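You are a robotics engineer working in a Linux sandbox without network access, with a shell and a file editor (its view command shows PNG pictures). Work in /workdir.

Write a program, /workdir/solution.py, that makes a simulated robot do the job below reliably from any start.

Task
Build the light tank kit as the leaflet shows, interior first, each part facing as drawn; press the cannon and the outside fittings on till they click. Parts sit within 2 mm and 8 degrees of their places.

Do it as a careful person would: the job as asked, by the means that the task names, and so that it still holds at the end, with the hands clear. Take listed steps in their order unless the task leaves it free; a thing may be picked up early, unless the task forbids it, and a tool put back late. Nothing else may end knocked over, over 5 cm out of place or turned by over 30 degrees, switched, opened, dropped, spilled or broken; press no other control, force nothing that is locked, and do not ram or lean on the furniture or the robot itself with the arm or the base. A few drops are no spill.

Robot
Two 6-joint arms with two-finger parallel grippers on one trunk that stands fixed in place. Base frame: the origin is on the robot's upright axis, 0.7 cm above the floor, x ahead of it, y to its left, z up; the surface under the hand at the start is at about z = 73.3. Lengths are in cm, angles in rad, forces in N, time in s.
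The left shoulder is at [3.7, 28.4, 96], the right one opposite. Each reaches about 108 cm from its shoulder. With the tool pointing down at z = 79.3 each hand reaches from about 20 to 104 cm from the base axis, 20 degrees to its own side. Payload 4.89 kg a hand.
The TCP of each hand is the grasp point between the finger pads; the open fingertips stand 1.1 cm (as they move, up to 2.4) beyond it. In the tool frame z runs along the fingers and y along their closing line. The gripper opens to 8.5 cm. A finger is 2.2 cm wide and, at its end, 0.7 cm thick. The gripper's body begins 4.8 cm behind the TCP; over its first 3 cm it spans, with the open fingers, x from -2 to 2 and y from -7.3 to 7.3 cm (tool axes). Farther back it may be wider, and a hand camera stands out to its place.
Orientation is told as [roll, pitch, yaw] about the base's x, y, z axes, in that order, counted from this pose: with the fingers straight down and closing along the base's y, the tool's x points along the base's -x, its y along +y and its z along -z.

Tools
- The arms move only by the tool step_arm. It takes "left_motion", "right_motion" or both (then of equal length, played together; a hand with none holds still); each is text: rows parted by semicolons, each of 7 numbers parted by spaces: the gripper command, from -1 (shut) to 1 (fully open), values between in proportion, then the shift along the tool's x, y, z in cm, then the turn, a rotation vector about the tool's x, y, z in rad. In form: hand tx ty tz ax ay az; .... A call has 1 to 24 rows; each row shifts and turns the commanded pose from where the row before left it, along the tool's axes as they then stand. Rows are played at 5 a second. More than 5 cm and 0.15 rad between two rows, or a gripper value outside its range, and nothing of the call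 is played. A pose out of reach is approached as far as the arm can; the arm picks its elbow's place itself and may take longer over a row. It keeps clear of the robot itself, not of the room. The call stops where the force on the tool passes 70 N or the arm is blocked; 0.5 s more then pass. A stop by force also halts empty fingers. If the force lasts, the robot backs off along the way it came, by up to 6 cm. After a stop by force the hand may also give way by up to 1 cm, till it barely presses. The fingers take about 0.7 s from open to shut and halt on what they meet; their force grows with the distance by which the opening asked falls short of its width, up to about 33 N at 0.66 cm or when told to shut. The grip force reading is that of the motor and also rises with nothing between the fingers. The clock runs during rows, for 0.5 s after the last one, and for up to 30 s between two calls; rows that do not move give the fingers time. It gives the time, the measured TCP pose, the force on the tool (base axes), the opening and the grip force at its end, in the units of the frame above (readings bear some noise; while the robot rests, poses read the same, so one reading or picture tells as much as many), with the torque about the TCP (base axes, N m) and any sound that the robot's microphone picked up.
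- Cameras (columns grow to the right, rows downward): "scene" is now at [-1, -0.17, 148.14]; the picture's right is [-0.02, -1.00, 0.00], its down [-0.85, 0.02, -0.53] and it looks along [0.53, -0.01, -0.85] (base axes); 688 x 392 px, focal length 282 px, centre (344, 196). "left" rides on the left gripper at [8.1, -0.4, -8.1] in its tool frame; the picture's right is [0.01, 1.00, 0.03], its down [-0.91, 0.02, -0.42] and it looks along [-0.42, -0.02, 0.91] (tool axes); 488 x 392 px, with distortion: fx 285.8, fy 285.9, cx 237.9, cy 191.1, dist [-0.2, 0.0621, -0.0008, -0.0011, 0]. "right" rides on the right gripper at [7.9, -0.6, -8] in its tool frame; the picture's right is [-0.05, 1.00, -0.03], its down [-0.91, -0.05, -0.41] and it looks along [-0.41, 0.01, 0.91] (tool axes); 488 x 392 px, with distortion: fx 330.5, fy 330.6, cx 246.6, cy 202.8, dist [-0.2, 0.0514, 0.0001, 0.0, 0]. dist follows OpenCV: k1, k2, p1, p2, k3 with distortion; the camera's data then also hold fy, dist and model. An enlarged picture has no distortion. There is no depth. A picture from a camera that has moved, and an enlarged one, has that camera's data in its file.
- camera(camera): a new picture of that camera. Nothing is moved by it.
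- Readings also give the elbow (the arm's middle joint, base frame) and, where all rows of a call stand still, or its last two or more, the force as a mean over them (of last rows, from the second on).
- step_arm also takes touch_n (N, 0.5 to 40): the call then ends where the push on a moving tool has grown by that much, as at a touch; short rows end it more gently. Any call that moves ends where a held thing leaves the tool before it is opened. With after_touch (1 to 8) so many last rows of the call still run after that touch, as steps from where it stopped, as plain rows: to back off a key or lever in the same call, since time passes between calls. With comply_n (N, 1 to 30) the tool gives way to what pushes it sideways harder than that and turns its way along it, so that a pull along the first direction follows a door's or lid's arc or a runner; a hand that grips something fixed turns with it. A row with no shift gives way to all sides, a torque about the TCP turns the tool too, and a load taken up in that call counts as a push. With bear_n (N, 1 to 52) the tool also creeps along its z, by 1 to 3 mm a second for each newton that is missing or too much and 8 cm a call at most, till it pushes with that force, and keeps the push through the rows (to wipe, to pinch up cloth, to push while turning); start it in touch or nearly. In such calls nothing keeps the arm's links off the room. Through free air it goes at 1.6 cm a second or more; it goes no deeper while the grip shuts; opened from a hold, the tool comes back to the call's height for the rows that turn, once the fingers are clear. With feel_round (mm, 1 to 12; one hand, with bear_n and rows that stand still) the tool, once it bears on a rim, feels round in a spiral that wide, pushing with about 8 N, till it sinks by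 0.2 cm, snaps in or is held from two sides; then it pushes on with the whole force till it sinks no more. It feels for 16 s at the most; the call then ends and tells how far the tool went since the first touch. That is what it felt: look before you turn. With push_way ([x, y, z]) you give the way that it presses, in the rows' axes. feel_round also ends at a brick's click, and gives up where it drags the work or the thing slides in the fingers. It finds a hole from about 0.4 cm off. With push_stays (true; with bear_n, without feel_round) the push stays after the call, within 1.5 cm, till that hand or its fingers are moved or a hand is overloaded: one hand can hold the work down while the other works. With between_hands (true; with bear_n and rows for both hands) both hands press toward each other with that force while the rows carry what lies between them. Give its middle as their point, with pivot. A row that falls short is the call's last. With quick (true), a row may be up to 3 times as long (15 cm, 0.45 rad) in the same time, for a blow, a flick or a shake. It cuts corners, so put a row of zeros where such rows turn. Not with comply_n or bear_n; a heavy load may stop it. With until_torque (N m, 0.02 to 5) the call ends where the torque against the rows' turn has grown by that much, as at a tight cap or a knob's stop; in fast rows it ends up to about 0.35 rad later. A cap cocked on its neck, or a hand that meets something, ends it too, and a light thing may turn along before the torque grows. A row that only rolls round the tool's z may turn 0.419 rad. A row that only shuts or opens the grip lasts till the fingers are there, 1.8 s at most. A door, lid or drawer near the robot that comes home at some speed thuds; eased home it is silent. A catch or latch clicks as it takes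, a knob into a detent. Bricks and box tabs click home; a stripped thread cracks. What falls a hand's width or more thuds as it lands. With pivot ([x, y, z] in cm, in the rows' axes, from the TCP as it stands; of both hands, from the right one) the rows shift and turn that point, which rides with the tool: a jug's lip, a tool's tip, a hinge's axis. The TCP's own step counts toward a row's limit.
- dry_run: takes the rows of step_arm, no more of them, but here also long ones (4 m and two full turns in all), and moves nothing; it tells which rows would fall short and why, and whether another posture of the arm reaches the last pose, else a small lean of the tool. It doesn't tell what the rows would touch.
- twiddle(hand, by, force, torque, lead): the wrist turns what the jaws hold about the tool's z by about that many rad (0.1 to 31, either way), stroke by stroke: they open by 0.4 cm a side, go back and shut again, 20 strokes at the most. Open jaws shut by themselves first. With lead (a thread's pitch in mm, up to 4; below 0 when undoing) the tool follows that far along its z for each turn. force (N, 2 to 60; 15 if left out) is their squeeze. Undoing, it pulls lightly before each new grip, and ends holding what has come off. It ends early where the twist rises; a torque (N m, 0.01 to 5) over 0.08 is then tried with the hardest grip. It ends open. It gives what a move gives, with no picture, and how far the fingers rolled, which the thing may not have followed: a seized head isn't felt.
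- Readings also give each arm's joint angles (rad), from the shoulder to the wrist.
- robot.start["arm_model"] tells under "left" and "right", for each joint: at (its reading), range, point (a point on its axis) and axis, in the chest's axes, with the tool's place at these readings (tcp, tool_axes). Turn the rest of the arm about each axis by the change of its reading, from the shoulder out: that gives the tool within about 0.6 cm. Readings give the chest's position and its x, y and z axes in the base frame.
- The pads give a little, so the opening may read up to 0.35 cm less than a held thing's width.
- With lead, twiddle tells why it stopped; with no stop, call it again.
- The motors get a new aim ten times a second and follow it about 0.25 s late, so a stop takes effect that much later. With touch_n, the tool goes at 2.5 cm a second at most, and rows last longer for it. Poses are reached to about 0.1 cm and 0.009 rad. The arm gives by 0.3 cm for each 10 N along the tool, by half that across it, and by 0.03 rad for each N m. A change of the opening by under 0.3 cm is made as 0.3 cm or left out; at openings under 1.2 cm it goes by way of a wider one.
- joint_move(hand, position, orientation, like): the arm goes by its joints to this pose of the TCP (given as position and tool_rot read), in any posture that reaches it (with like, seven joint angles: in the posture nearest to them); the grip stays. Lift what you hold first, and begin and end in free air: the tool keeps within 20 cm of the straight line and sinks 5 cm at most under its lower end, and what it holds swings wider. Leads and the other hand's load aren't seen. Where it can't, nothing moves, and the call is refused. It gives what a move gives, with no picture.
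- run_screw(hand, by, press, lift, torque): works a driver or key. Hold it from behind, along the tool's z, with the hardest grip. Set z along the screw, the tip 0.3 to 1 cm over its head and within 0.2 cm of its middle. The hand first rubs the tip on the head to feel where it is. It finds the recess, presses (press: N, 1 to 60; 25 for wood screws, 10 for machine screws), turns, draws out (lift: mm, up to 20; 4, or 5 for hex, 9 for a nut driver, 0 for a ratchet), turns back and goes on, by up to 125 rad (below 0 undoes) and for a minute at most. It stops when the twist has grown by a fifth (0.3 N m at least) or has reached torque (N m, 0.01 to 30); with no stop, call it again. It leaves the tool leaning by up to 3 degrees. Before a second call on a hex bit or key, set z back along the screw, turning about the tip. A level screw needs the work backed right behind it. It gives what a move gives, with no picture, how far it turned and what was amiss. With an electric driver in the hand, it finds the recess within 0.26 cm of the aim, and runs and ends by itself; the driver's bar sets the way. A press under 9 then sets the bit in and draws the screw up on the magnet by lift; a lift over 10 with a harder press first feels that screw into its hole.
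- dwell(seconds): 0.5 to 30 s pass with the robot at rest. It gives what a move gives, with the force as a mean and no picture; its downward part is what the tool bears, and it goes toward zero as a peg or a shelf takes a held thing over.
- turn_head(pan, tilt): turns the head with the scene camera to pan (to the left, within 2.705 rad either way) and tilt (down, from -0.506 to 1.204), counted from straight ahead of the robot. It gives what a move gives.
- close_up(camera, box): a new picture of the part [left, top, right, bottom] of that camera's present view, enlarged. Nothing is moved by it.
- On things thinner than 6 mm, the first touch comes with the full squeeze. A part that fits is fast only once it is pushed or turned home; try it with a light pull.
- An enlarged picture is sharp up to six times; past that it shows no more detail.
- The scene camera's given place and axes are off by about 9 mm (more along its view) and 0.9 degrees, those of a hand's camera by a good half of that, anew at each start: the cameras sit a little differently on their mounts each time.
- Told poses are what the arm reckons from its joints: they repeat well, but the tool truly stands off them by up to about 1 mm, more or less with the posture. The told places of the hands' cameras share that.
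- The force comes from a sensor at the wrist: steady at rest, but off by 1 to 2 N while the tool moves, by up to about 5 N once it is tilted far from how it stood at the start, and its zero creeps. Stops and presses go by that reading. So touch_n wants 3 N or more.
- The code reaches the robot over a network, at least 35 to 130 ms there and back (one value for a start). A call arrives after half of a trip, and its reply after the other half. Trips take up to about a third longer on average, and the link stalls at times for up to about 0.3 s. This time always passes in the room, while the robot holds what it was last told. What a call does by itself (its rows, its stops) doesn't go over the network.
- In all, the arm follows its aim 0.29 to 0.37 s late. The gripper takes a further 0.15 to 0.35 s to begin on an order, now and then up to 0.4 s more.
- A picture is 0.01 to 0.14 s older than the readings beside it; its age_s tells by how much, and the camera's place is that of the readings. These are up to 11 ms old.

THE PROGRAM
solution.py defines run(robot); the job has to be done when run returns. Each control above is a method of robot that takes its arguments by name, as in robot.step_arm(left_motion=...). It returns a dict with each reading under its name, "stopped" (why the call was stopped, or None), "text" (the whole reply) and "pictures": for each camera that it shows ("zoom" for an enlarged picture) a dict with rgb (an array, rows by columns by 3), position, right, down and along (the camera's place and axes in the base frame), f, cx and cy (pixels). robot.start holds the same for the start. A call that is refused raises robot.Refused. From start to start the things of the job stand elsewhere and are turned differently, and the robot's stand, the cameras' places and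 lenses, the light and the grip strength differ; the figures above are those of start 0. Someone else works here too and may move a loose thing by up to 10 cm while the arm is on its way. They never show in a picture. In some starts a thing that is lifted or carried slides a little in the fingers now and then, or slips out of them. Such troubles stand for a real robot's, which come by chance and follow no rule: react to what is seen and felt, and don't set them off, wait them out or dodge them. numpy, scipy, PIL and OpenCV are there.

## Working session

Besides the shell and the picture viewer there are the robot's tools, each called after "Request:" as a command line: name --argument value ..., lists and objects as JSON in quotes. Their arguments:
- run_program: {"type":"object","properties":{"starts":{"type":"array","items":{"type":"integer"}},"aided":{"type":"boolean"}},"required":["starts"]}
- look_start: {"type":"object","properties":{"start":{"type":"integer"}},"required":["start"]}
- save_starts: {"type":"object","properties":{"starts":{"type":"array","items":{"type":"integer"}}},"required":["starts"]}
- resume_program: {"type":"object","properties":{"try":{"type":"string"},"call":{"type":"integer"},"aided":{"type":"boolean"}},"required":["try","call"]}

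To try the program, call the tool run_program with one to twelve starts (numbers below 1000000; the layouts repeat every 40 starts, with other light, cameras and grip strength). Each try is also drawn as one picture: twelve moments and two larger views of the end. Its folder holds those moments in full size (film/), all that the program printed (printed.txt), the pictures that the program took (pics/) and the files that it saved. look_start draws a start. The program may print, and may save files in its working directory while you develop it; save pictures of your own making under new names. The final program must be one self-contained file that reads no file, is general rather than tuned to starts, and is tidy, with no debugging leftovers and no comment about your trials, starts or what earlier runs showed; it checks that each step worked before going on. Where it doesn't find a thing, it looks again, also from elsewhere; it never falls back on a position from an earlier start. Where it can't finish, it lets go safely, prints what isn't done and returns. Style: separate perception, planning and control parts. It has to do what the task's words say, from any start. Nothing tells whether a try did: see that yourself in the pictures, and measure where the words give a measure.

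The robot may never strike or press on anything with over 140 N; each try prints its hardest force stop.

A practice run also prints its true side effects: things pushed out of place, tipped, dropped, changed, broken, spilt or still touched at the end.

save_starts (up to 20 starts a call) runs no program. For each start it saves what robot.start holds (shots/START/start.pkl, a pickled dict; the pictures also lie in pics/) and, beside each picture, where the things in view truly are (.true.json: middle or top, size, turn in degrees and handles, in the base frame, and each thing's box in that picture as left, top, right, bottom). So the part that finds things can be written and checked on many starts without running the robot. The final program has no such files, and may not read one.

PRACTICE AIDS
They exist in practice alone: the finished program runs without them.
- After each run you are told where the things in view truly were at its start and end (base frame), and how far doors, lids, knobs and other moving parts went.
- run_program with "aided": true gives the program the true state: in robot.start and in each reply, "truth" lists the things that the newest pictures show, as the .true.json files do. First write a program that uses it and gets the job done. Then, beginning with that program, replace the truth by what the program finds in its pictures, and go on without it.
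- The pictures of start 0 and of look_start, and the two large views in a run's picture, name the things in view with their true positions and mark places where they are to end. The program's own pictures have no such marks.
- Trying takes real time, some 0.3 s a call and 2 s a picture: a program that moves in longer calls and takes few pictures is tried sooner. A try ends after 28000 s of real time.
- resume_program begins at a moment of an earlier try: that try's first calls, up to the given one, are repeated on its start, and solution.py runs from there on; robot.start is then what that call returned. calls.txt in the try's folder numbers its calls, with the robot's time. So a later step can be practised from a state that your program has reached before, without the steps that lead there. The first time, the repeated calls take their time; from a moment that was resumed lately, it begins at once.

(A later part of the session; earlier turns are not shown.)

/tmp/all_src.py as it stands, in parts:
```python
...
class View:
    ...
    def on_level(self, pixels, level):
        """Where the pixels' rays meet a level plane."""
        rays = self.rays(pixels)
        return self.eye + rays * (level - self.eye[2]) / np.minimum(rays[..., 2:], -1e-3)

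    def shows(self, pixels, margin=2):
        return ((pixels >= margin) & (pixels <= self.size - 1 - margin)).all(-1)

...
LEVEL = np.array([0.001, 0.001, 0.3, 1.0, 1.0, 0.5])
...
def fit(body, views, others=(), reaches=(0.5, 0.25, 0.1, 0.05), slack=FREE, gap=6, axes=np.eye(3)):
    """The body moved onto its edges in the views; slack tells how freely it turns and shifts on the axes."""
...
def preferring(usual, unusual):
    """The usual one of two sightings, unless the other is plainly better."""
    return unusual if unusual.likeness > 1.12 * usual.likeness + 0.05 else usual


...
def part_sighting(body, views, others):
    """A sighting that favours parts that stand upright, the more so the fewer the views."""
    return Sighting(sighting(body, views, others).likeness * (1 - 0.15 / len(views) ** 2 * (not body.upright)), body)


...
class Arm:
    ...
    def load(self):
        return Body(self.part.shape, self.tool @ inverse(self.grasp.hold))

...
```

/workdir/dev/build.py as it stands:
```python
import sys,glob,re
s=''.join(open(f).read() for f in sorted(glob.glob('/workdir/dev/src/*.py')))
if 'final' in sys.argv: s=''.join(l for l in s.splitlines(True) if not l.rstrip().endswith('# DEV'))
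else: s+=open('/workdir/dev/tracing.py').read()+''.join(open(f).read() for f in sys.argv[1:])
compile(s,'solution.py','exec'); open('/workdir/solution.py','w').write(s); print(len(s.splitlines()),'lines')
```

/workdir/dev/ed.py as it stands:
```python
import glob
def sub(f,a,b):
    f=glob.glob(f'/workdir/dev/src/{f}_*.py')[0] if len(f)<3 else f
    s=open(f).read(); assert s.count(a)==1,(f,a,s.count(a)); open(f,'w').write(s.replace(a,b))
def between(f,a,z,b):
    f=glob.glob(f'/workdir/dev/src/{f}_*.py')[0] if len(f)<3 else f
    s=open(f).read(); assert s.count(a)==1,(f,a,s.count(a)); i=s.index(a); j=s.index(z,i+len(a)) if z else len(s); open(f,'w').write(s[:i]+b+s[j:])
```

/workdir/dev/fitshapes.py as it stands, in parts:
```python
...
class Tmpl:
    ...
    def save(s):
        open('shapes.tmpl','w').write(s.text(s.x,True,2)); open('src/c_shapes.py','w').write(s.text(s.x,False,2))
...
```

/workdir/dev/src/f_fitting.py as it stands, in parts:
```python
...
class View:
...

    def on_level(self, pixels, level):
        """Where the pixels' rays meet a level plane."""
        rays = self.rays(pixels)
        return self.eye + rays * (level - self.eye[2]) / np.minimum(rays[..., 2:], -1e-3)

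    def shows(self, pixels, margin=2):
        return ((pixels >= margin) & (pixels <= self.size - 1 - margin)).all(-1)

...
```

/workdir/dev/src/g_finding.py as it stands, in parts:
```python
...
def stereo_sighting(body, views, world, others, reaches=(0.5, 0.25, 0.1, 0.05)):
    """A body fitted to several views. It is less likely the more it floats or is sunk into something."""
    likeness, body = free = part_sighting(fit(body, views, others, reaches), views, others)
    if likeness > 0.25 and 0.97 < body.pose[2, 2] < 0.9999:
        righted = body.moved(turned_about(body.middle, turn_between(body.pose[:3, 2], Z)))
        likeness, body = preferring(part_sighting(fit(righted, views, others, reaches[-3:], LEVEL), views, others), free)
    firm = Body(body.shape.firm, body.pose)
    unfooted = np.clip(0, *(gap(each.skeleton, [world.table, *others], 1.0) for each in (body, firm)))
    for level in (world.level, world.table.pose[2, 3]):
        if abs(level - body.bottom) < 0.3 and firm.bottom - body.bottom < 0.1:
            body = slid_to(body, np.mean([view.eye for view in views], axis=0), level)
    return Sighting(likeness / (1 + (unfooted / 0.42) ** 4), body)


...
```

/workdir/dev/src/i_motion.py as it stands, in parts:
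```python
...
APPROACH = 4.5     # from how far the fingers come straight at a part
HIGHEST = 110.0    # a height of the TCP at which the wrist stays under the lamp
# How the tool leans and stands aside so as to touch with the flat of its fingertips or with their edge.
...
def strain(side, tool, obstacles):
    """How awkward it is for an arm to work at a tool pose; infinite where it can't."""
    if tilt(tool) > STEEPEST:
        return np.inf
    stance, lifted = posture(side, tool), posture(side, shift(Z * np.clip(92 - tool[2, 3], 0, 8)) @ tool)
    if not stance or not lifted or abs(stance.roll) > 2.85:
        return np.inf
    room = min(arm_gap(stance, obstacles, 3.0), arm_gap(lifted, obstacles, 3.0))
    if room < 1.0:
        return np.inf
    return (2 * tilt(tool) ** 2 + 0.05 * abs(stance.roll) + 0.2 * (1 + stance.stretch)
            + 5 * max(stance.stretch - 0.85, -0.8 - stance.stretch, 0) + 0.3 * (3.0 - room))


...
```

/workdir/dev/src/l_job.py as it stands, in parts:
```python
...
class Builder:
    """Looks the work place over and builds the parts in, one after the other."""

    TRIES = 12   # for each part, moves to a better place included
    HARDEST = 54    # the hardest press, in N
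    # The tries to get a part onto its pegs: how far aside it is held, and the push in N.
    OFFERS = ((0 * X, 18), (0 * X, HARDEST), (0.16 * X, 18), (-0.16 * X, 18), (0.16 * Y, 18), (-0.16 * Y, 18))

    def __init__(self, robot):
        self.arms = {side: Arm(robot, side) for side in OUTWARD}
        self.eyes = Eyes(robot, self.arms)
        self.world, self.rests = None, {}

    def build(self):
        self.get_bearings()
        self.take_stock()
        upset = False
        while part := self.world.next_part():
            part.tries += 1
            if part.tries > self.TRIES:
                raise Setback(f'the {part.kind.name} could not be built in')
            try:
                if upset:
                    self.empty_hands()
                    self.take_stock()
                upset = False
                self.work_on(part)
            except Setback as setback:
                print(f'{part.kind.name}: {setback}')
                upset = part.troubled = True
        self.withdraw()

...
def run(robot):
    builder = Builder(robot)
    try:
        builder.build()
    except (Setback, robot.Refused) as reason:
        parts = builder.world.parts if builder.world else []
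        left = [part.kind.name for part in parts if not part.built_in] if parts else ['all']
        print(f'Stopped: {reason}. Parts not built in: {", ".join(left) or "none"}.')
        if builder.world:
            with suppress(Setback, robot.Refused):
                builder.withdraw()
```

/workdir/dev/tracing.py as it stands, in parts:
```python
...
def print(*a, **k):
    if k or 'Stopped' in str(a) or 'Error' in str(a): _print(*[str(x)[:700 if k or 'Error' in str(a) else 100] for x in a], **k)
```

View /workdir/dev/v/a.png

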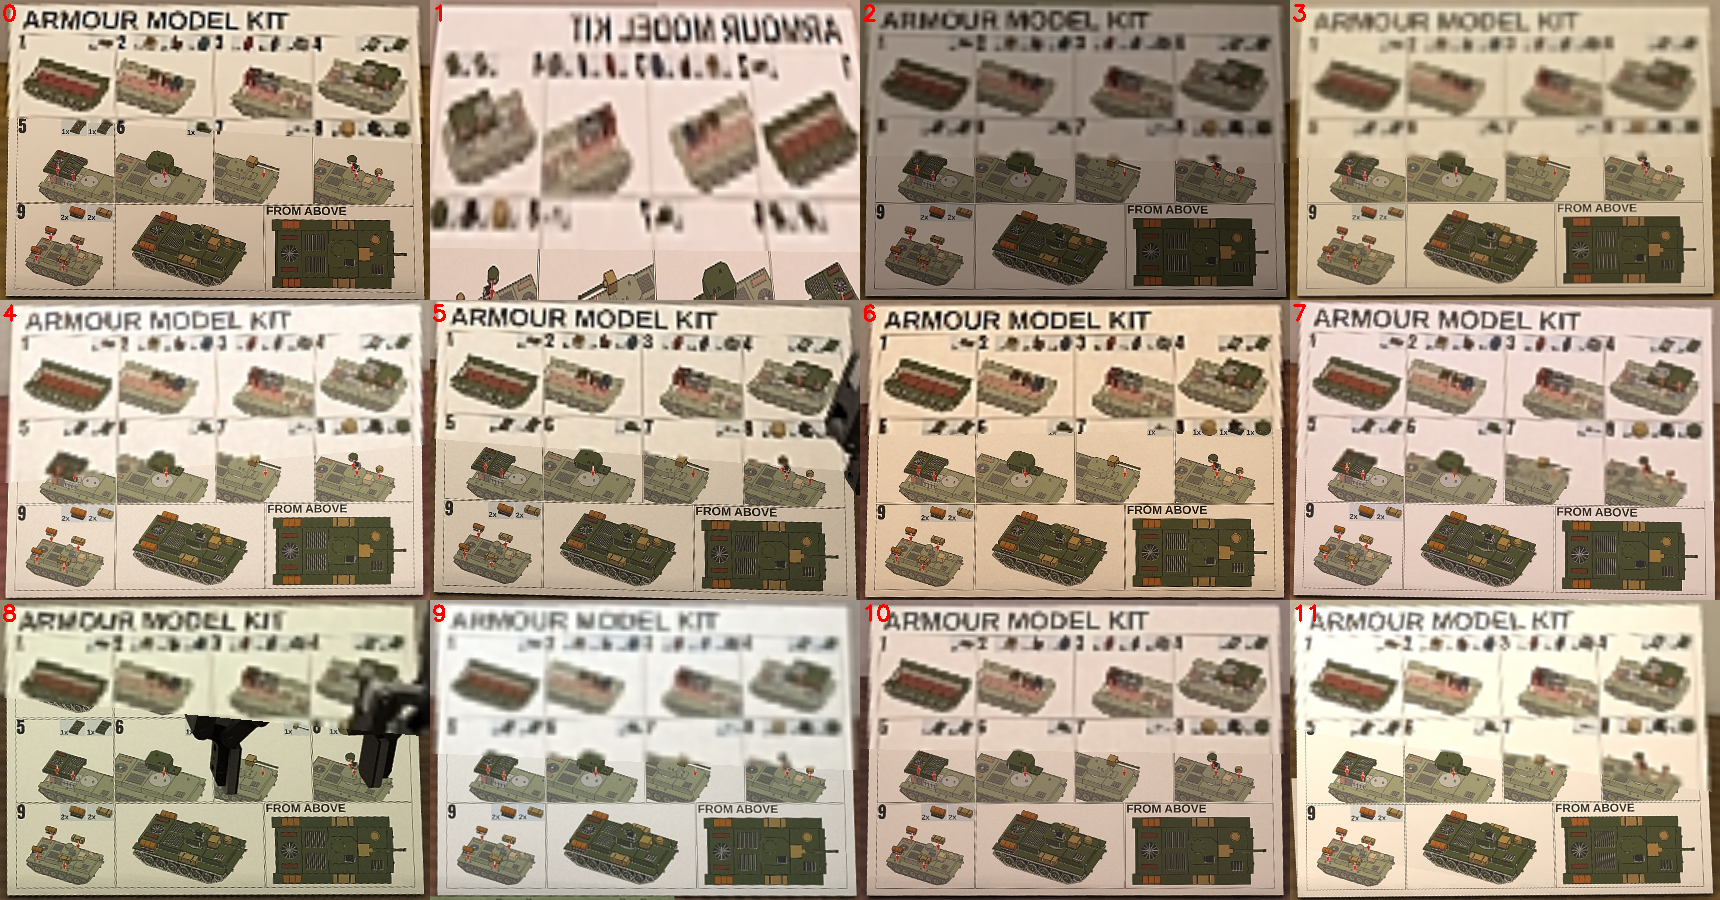

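```bash
cd /workdir/dev; python - <<'EOF'
import pickle,numpy as np,cv2
from PIL import Image
ims=[cv2.resize(i,(258,180),interpolation=cv2.INTER_AREA) for i in list(pickle.load(open('/tmp/leaf.pkl','rb')).values())[12:]]
ims=[np.clip(i*(220/np.percentile(i,90)),0,255).astype(np.uint8) for i in ims]; ims+=[ims[0]*0]*2
Image.fromarray(np.vstack([np.hstack(ims[i:i+6]) for i in range(0,30,6)])).save('v/a.png')
EOF
```

```text
(no output)
```

View /workdir/dev/v/a.png

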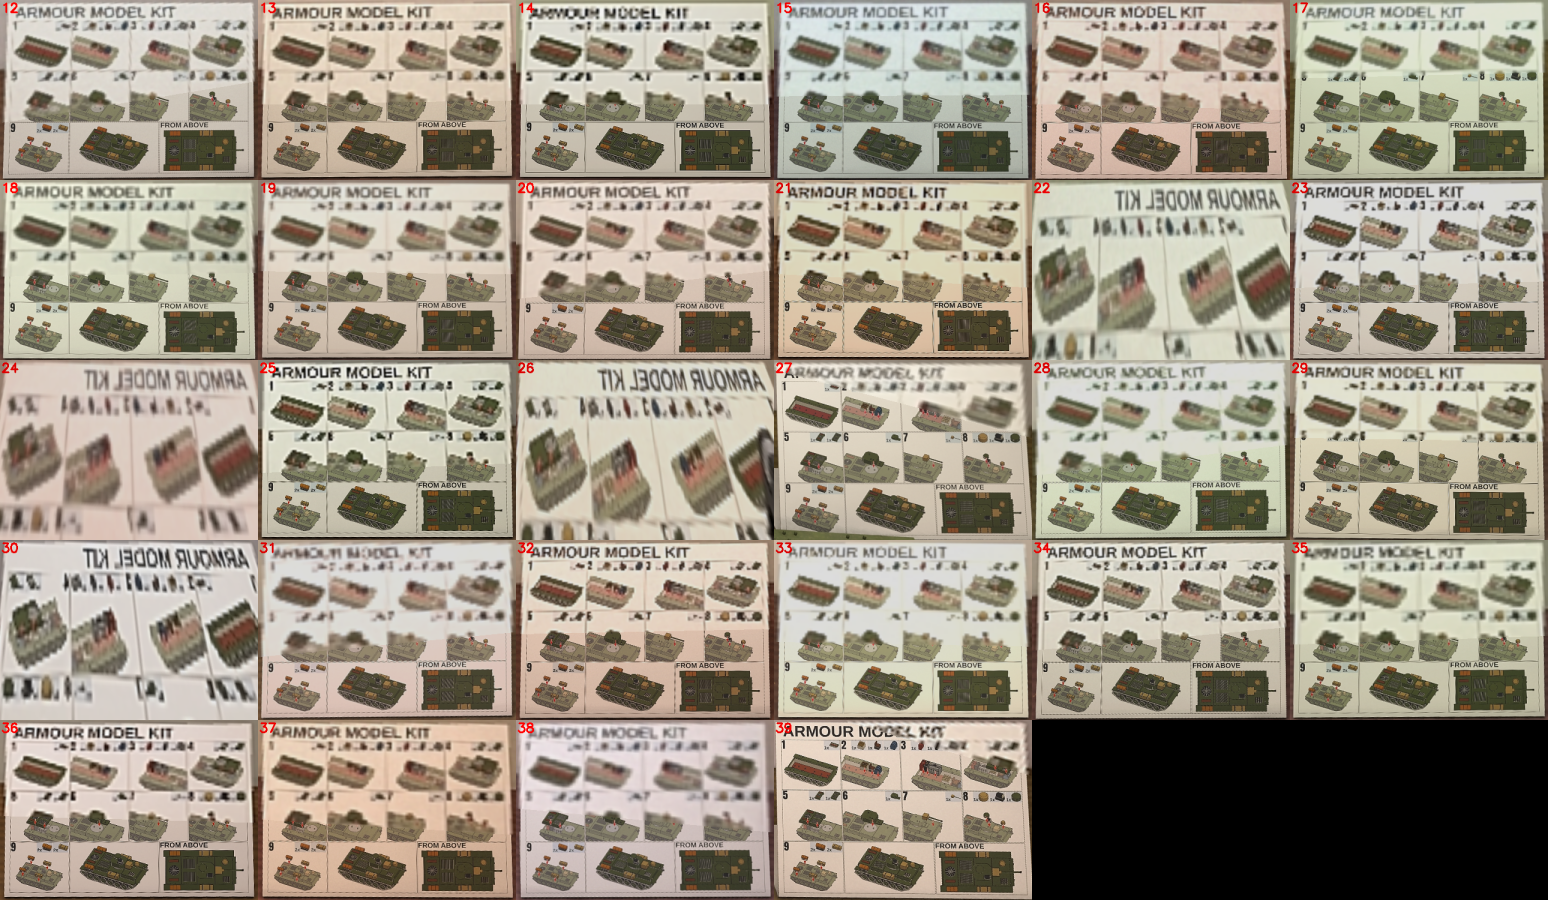

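```bash
cd /workdir/dev; sed -n 1,60p src/a_geometry.py; cat src/e_robot.py src/h_room.py
```

```text
"""Builds the light tank kit with two arms.

Sections: geometry, shapes, perception, planning, control and the job itself.
Lengths are in cm and angles in rad; a pose is a 4 x 4 matrix in the base frame.
"""
import heapq
import itertools
import re
from collections import namedtuple
from contextlib import suppress
from dataclasses import dataclass, field, replace
from functools import cached_property, lru_cache

import cv2
import numpy as np
from scipy.ndimage import maximum_filter1d
from scipy.optimize import least_squares
from scipy.spatial import ConvexHull
from scipy.spatial.transform import Rotation

# ======================================================================================
# Geometry
# ======================================================================================

X, Y, Z = np.eye(3)


def unit(v):
    v = np.asarray(v, float)
    return v / np.maximum(np.linalg.norm(v, axis=-1, keepdims=True), 1e-12)


def turn(vector):
    """The rotation matrix of a rotation vector."""
    return cv2.Rodrigues(np.asarray(vector, float))[0]


def turn_vector(rotation):
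    return Rotation.from_matrix(rotation[:3, :3]).as_rotvec()


def turn_between(a, b):
    """The rotation vector of the shortest turn that takes direction a to direction b."""
    axis = np.cross(a, b)
    angle = np.arctan2(np.linalg.norm(axis), np.dot(a, b))
    if angle > np.pi - 1e-6:
        axis = np.cross(a, X if abs(a[0]) < 0.7 else Y)
    return unit(axis) * angle


def pose(rotation=None, place=(0, 0, 0)):
    result = np.eye(4)
    if rotation is not None:
        result[:3, :3] = rotation
    result[:3, 3] = place
    return result


def shift(vector):
    return pose(None, vector)
# ======================================================================================
# Shapes: the robot
# ======================================================================================

OUTWARD = {'left': 1, 'right': -1}
DOWN = np.diag([-1.0, 1.0, -1.0])    # the tool's axes when its fingers point straight down
WIDEST = 8.5
UPPER_ARM, FOREARM, WRIST_OFFSET, WRIST_LINK, TOOL_LENGTH = 42.5, 39.2, 13.4, 10.0, 24.2
CAMERA_PLACE, CAMERA_END, CAMERA_RADIUS = np.array([8.0, -0.5, -8.0]), np.array([8.5, 0, -9.3]), 2.4
TRUNK = Body(Shape([block('black', (-20, 16), 53, (0, 81))]), np.eye(4))
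NECK = Body(Shape([rod('black', 7, 81, 160, facets=8)]), np.eye(4))

Posture = namedtuple('Posture', 'azimuth stretch roll limbs')


def posture(side, tool, strict=True):
    """How the arm stands for a tool pose; if it can't, None or else the nearest that it can.

    Stretch is the cosine of the elbow's angle; limbs are (end, end, radius), the upper arm first.
    """
    base = np.array([6.0, 42.0 * OUTWARD[side], 96.0])
    along = tool[:3, 2]
    wrist = tool[:3, 3] - TOOL_LENGTH * along
    distance = max(np.linalg.norm((wrist - base)[:2]), WRIST_OFFSET)
    azimuth = heading(wrist - base) + OUTWARD[side] * np.arcsin(WRIST_OFFSET / distance)
    ahead, left = turn(Z * azimuth).T[:2]
    inward, link = -OUTWARD[side] * left, unit(np.cross(along, left))
    hinge = wrist - WRIST_LINK * link
    forward, upward = (hinge - base) @ ahead, hinge[2] - base[2]
    stretch = (forward ** 2 + upward ** 2 - UPPER_ARM ** 2 - FOREARM ** 2) / (2 * UPPER_ARM * FOREARM)
    roll = np.arctan2(np.cross(link, tool[:3, 0]) @ along, -link @ tool[:3, 0])
    if strict and not (distance > WRIST_OFFSET + 2 and -0.9 < stretch < 0.98 and abs(roll) < 2.98):
        return None
    stretch = np.clip(stretch, -1, 1)
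    rise = np.arctan2(upward, forward) + np.arctan2(np.sqrt(1 - stretch ** 2), UPPER_ARM / FOREARM + stretch)
    elbow = base + UPPER_ARM * (np.cos(rise) * ahead + np.sin(rise) * Z)
    limbs = [(base + 13.8 * inward, elbow + 13.8 * inward, 5.5),
             (elbow + 2 * inward, elbow + 14 * inward, 5.5),
             (elbow + 0.7 * inward, hinge - 12.7 * inward, 4.0),
             (hinge - 14.7 * inward, hinge, 4.0),
             (hinge - link, wrist + link, 4.0),
             (wrist - 2 * along, wrist + 12.5 * along, 4.3),
             (*apply(tool, [(3, 0, -13), CAMERA_END]), CAMERA_RADIUS)]
    return Posture(azimuth, stretch, roll, limbs)


def fingertip(opening):
    """How far the fingertips stand beyond the TCP."""
    return np.sqrt(5.75 ** 2 - (opening / 2 - 0.55) ** 2) - 3.3


def finger_pieces(opening):
    """A finger's pad and links, each as a half width and an outline in the tool's y and z."""
    y, z = opening / 2, fingertip(opening)
    crank = (5.6 + 0.14 * opening, -6.6 - 0.28 * opening)
    return [(1.1, [(y, z), (y + 0.72, z), (y + 0.72, z - 3.75), (y, z - 3.75)]),
            (0.75, [(y + 0.7, z - 0.5), (y + 1.35, z - 0.9), (y + 3.05, z - 4.9), (y + 0.1, z - 4.9)]),
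            (1.95, [(y + 0.1, z - 4.3), (y + 0.75, z - 3.75), (y + 1.4, z - 4.3), (2.0, -7.9), (0.6, -7.9)]),
            (1.4, [(y + 1.5, z - 4.6), (y + 3.05, z - 4.9), crank, (3.0, -8.9)])]


@lru_cache
def gripper_shape(opening):
    return Shape([Solid('black', [(x, side * y, z) for y, z in outline for x in (-half, half)])
                  for half, outline in finger_pieces(opening) for side in SIDES])


@lru_cache
def gripper_points(*openings):
    """Points all over the fingers at each of the openings, and on the palm."""
    points = [(x, y, -6.0) for x in (-2, 0, 2) for y in (-2, 0, 2)]
    for half, outline in itertools.chain(*map(finger_pieces, openings)):
        fine = half < 1.2
        for a, b in zip(outline, outline[1:] + outline[:1]):
            points += [(x, side * y, z) for y, z in beads(a, b, 0.5 if fine else 1.5)[1:]
                       for x in beads(-half, half, 0.8 if fine else 2) for side in SIDES]
    return np.array(points)


def elbow_body(side, tool):
    return Body(Shape([block('grey', 1, 1, 1)]), shift(posture(side, tool, strict=False).limbs[1][0]))


def arm_bodies(side, tool, opening):
    """The arm and its gripper, as things that hide or hinder."""
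    stance = posture(side, tool)
    limbs = [rod('grey', radius + 0.5, -radius, np.linalg.norm(b - a) + radius, unit(b - a), 8).at(*a)
             for a, b, radius in (stance.limbs if stance else [])]
    return [Body(gripper_shape(round(opening, 1)), tool)] + ([Body(Shape(limbs), np.eye(4))] if limbs else [])


# ======================================================================================
# Perception: the work place
# ======================================================================================

TABLE_HEIGHT = 73.3    # a first guess, good to a centimetre or two


def sight_hull(view):
    """The hull's rough place in a wide view, or None."""
    finder = Finder(Shape(hull_solids()), [np.eye(3)], 2, 1.2)
    patches = [Patch(view, np.array([x, 0, TABLE_HEIGHT + 3.2]), (20, 45), finder.step) for x in (45, 80)]
    seen = best(seen for patch in patches for seen in finder.proposals(patch, 1))
    return seen.body if seen.likeness > 0.37 else None


def sight_tank(view, tank, extent, slack, others=()):
    """The tank as a close view shows it, within some extent of where it was thought to be."""
    finder = Finder(tank.shape, [np.eye(3)], 1, 0.8)
    rough = [seen.body for seen in finder.proposals(Patch(view, tank.middle, (extent, extent), finder.step), 2)]
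    rough += [body.moved(turned_about(body.pose[:3, 3], Z * np.pi)) for body in rough]
    return best(sighting(fit(body, [view], others, (1.5, 1.2, 0.9, 0.6, 0.3, 0.15, 0.08), slack), [view], others)
                for body in rough)


def agreeing_sights(views, hull):
    """For (camera, view) pairs, those that show the hull facing as most do, with it; the best first."""
    sights = sorted(((*sight_tank(view, hull, 6, LOOSE), camera, view) for camera, view in views), key=lambda s: -s[0])
    ahead = sum(likeness * body.pose[:3, 0] for likeness, body, _, _ in sights)
    return [(camera, view, body) for _, body, camera, view in sights
            if edge_share(body, [view]) > 0.45 and body.pose[:3, 0] @ unit(ahead) > 0.98]


def measure_hull(views, hull):
    """The hull, its size and the cameras' errors from (camera, view) pairs; None unless nearly all agree."""
    sights, size = agreeing_sights(views, hull), 1.0
    for reaches in ((0.8, 0.5, 0.3, 0.15, 0.08, 0.05), (0.3, 0.15, 0.08, 0.05), (0.1, 0.05)):
        if {sight[0] for sight in sights} != {camera for camera, _ in views}:
            return None
        frame, factor, errors = calibrate(sights)
        hull, size = Body(hull.shape.scaled(factor), frame), size * factor
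        for camera, view in views:
            view.frame = view.told @ errors[camera]
        sights = [(camera, view, fit(hull, [view], (), reaches, LOOSE)) for camera, view in views]
        sights = [(camera, view, body) for camera, view, body in sights if edge_share(body, [view]) > 0.5]
    measure_hull.seen = [(c[0], round(edge_share(hull, [v]), 2)) for c, v in views], len(sights)  # DEV
    return (hull, size, errors) if len(sights) >= len(views) - 2 else None


def sight_leaflet(view, hull):
    finder = Finder(Shape(leaflet_solids()), [np.eye(3)], 2, 2.0)
    patch = Patch(view, hull.middle + [26, 0, 11], (20, 30), finder.step)
    return best(sighting(fit(seen.body, [view], [hull], (3, 2, 1, 1), FLAT, 3), [view], [hull])
                for seen in finder.proposals(patch, 4)).body


def sight_tops(view, hull, leaflet):
    """The table and the board on it, from the steps in colour along lines out from the hull."""
    places = np.arange(-100, 100, 0.5)

    def from_above(frame):
        points = apply(frame, grid(places, places) @ [X, Y])
        pixels = view.project(points)
        hidden = view.hidden(points.reshape(-1, 3), [hull, leaflet, TRUNK]).reshape(points.shape[:2])
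        unseen = cv2.dilate(np.uint8(hidden | ~view.shows(pixels)), np.ones((9, 9)))
        return np.ma.array(sample(view.tones, pixels), mask=np.dstack([unseen] * 3))

    def steps(picture, axis, span, average=np.ma.median):
        band = np.compress((places > span[0]) & (places < span[1]), picture, 1 - axis)
        rises = np.roll(band, -1, axis) - np.roll(band, 1, axis)
        return np.ma.masked_where(rises.count(1 - axis) < 16, average(rises, 1 - axis)).filled(0)

    def peak(values, low, high):
        return places[np.argmax(np.where((places > low) & (places < high), values, -np.inf))]

    def squareness(frame):
        return np.square(steps(from_above(frame), 0, (-40, 40), np.ma.sum)[np.abs(places + 4) < 24]).sum()

    frame = pose(turn(Z * heading(leaflet.pose[:3, 0] * np.sign(leaflet.pose[0, 0]))), hull.pose[:3, 3])
    for spread in (0.45, 0.05):
        frame = max((frame @ pose(turn(Z * angle)) for angle in np.linspace(-spread, spread, 15)), key=squareness)
    picture = from_above(frame) ** 3
    paler = steps(picture, 0, (-35, 35))[:, 2]
    board_x = peak(paler, -30, -8), peak(-paler, 3, 22)
    paler = steps(picture, 1, board_x)[:, 2]
    board_y = peak(paler, -52, -26), peak(-paler, 26, 52)
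    board = Body(Shape([block('lining', board_x, board_y, (-BOARD_THICKNESS, 0))]), frame)
    frame = shift(-Z * BOARD_THICKNESS) @ frame
    picture = from_above(frame)
    picture = np.ma.array(tints(picture) * [3, 3, 1], mask=picture.mask)
    change = np.linalg.norm(steps(picture, 0, (board_y[0] - 8, board_y[1] + 8)), axis=1)
    table_x = peak(change, board_x[0] - 12, board_x[0] - 2.5), peak(change, board_x[1] + 28, board_x[1] + 58)
    change = np.linalg.norm(steps(picture, 1, (board_x[0], board_x[1] + 15)), axis=1)
    table_y = peak(change, board_y[0] - 35, board_y[0] - 5), peak(change, board_y[1] + 5, board_y[1] + 35)
    return Body(Shape([block('rust', table_x, table_y, (-4, 0))]), frame), board


def trimmed(board, view, others):
    """The board with each of its sides moved onto its edge in a close view."""
    for reach in (0.7, 0.3):
        match = EdgeMatch(board, view, reach, others)
        sides = np.array([board.shape.low, board.shape.high])[:, :2]
        on_side = np.abs(apply(inverse(board.pose), match.points)[:, None, :2] - sides) < 0.01
        slopes = (on_side * (match.gradients @ board.pose[:3, :2])[:, None]).reshape(-1, 4)
        slopes = np.column_stack([slopes, match.motion_slopes(board.pose[:3, 3])[:, 2]])
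        step = solve_edges([match], [slopes], np.diag([4, 4, 4, 4, 1e4]), np.zeros(5))
        top = block('lining', *(sides + step[:4].reshape(2, 2)).T, (-BOARD_THICKNESS, 0))
        board = Body(Shape([top]), board.pose @ pose(turn(Z * step[4])))
    return board


def sight_room(view, hull):
    leaflet = sight_leaflet(view, hull)
    return World(*sight_tops(view, hull, leaflet), leaflet, hull)


def table_patches(view, world):
    """Patches that cover as much of the table as the view shows, in rings round the camera."""
    patches = []
    for distance in np.arange(24.0, 140.0, 16.0):
        for angle in np.arange(-2.0, 2.0, 24 / (distance + 8)):
            spot = np.r_[view.eye[:2], world.level + 1] + distance * turn(Z * angle)[:, 0]
            if world.table.is_near(spot, 8) and view.shows(view.project(spot), -12 * view.pixels_per_cm(spot)):
                patches.append(Patch(view, spot, (9.5, 12.5), PART_STEP))
    return patches
```

```bash
cd /workdir/dev; cat > lint.py <<'EOF'
import ast,re,collections,subprocess
import glob
s=''.join(open(f).read() for f in sorted(glob.glob('/workdir/dev/src/*.py')))
s=''.join(l for l in s.splitlines(True) if not l.rstrip().endswith('# DEV'))
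t=ast.parse(s)
for i,l in enumerate(s.splitlines(),1):
    if len(l)>120: print('long',i,len(l),l.strip()[:60])
    if l!=l.rstrip(): print('trail',i)
    if re.search(r'\b(DEV|TODO|debug|truth)\b',l): print('word',i,l.strip()[:80])
use=collections.Counter()
for n in ast.walk(t):
    if isinstance(n,ast.Name) and isinstance(n.ctx,ast.Load): use[n.id]+=1
    if isinstance(n,ast.Attribute) and isinstance(n.ctx,ast.Load): use[n.attr]+=1
for n in ast.walk(t):
    names=[]
    if isinstance(n,(ast.FunctionDef,ast.ClassDef)): names=[n.name]
    elif isinstance(n,(ast.Import,ast.ImportFrom)): names=[a.asname or a.name for a in n.names]
    elif isinstance(n,ast.Name) and isinstance(n.ctx,ast.Store): names=[n.id]
    elif isinstance(n,ast.Attribute) and isinstance(n.ctx,ast.Store): names=[n.attr]
    for x in names:
        if not use[x] and x not in('_','__init__','run'): print('unused',x,n.lineno)
for f in ast.walk(t):
    if isinstance(f,ast.FunctionDef):
        loads={n.id for n in ast.walk(f) if isinstance(n,ast.Name) and isinstance(n.ctx,ast.Load)}
        st={n.id for n in ast.walk(f) if isinstance(n,ast.Name) and isinstance(n.ctx,ast.Store)}|{a.arg for a in f.args.args}
        if st-loads-{'_','self'}: print('local',f.name,st-loads-{'_','self'})
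import builtins
defined={n.id for n in ast.walk(t) if isinstance(n,ast.Name) and isinstance(n.ctx,ast.Store)}|{n.name for n in ast.walk(t) if isinstance(n,(ast.FunctionDef,ast.ClassDef,ast.ExceptHandler))}|{n.arg for n in ast.walk(t) if isinstance(n,ast.arg)}|{a.asname or a.name for n in ast.walk(t) if isinstance(n,(ast.Import,ast.ImportFrom)) for a in n.names}|set(dir(builtins))
print('undefined',{n.id for n in ast.walk(t) if isinstance(n,ast.Name)}-defined, 'blank3',s.count('\n\n\n\n'), len(s.splitlines()))
EOF
python lint.py
```

```text
long 1148 121 likeness, body = preferring(part_sighting(fit(righted, views
unused on_level 785
undefined set() blank3 0 2619
```

```bash
cd /workdir/dev; cat > e17.py <<'EOF'
from ed import *
between('f','    def on_level(self','    def shows(self','')
sub('g','''        likeness, body = preferring(part_sighting(fit(righted, views, others, reaches[-3:], LEVEL), views, others), free)
''','''        righted = fit(righted, views, others, reaches[-3:], LEVEL)
        likeness, body = preferring(part_sighting(righted, views, others), free)
''')
sub('i',"HIGHEST = 110.0 ","LIFTED = 92.0      # a height of the TCP at which a load passes over the kit\nHIGHEST = 110.0 ")
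sub('i',"np.clip(92 - tool","np.clip(LIFTED - tool")
sub('l',"        self.world, self.rests = None, {}\n","        self.world, self.rests = None, {}\n        self.setbacks = Setback, robot.Refused\n")
sub('l','''            except Setback as setback:
                print(f'{part''','''            except self.setbacks as setback:
                print(f'{part''')
sub('l','''            except Setback as setback:
                print(f'hull''','''            except self.setbacks as setback:
                print(f'hull''')
sub('l',"except (Setback, robot.Refused) as reason","except builder.setbacks as reason")
sub('l',"suppress(Setback, robot.Refused)","suppress(*builder.setbacks)")
sub('l',"    TRIES = 12   #","    TRIES = 12      #")
EOF
python e17.py; python lint.py; python build.py; ls ../runs/027_start28 | head -20; cat tracing.py | head -n 30 | cut -c1-200; cp -r src bak/src_e
```

```text
undefined set() blank3 0 2617
2699 lines
calls.txt
film
film.png
pics
printed.txt
rec.pkl
solution.py
trace.txt


# ---- development tracing (not part of the final program) ----
import time as _time, pickle as _pickle, traceback as _tb
from PIL import Image as _Image
np.set_printoptions(suppress=True, precision=2, linewidth=200)
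_LOG = open('trace.txt', 'w'); _T0 = _time.time(); _N = [0]; _REC = []; _B = [None]; _LIM = [200]
def _say(*a): print('[%4d p%d]' % (_time.time() - _T0, _N[0]), *a, file=_LOG, flush=True)
def _d(a, b):
    o = inverse(b) @ a; return '%s %sdeg' % (o[:3, 3], np.degrees(turn_vector(o)).round(1))
def _name(shape): return next((p.kind.name for p in _B[0].world.parts if p.shape is shape), '?')
def _state():
    w = _B[0].world
    box = lambda b: (b.shape.low, b.shape.high, b.pose)
    return w and dict(t=box(w.table), b=box(w.board), l=w.leaflet.pose, h=w.tank.pose, size=w.parts[0].size if w.parts else 1,
                      parts=[(p.body and p.body.pose, p.built_in) for p in w.parts],
                      arms={k: (a.tool, a.opening, a.part and w.parts.index(a.part), a.grasp and (a.grasp.hold, a.grasp.width)) for k, a in _B[0].arms.items()},
                      errors=_B[0].eyes.errors, greens=dict(_B[0].eyes.greens))
class _Robot:
    def __init__(s, r): s.r = r; s.start = r.start; s.Refused = r.Refused
    def __getattr__(s, n):
        def f(**k):
            if _N[0] > _LIM[0]: raise RuntimeError('dev picture limit')
            r = getattr(s.r, n)(**k)
            for c, p in r.get('pictures', {}).items():
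                _N[0] += 1
                _REC.append(dict(n=_N[0], cam=k.get('camera'), pic={a: b for a, b in p.items() if a != 'rgb'}, state=_state(), truth=r.get('truth'), where=[x.name for x in _tb.extract_stack()][-9:]))
            if n == 'step_arm' and (r['stopped'] or r.get('heard') or 'bear_n' in k or 'push' in [x.name for x in _tb.extract_stack(limit=4)]):
                side = 'left' if 'left_motion' in k else 'right'
                _say('     ', side, 'bear%s' % k['bear_n'] if 'bear_n' in k else 'push' * ('touch_n' not in k), str(r['stopped'] or '')[:95].replace('the force on the tool ', ''), r.get('heard', ''), 
```

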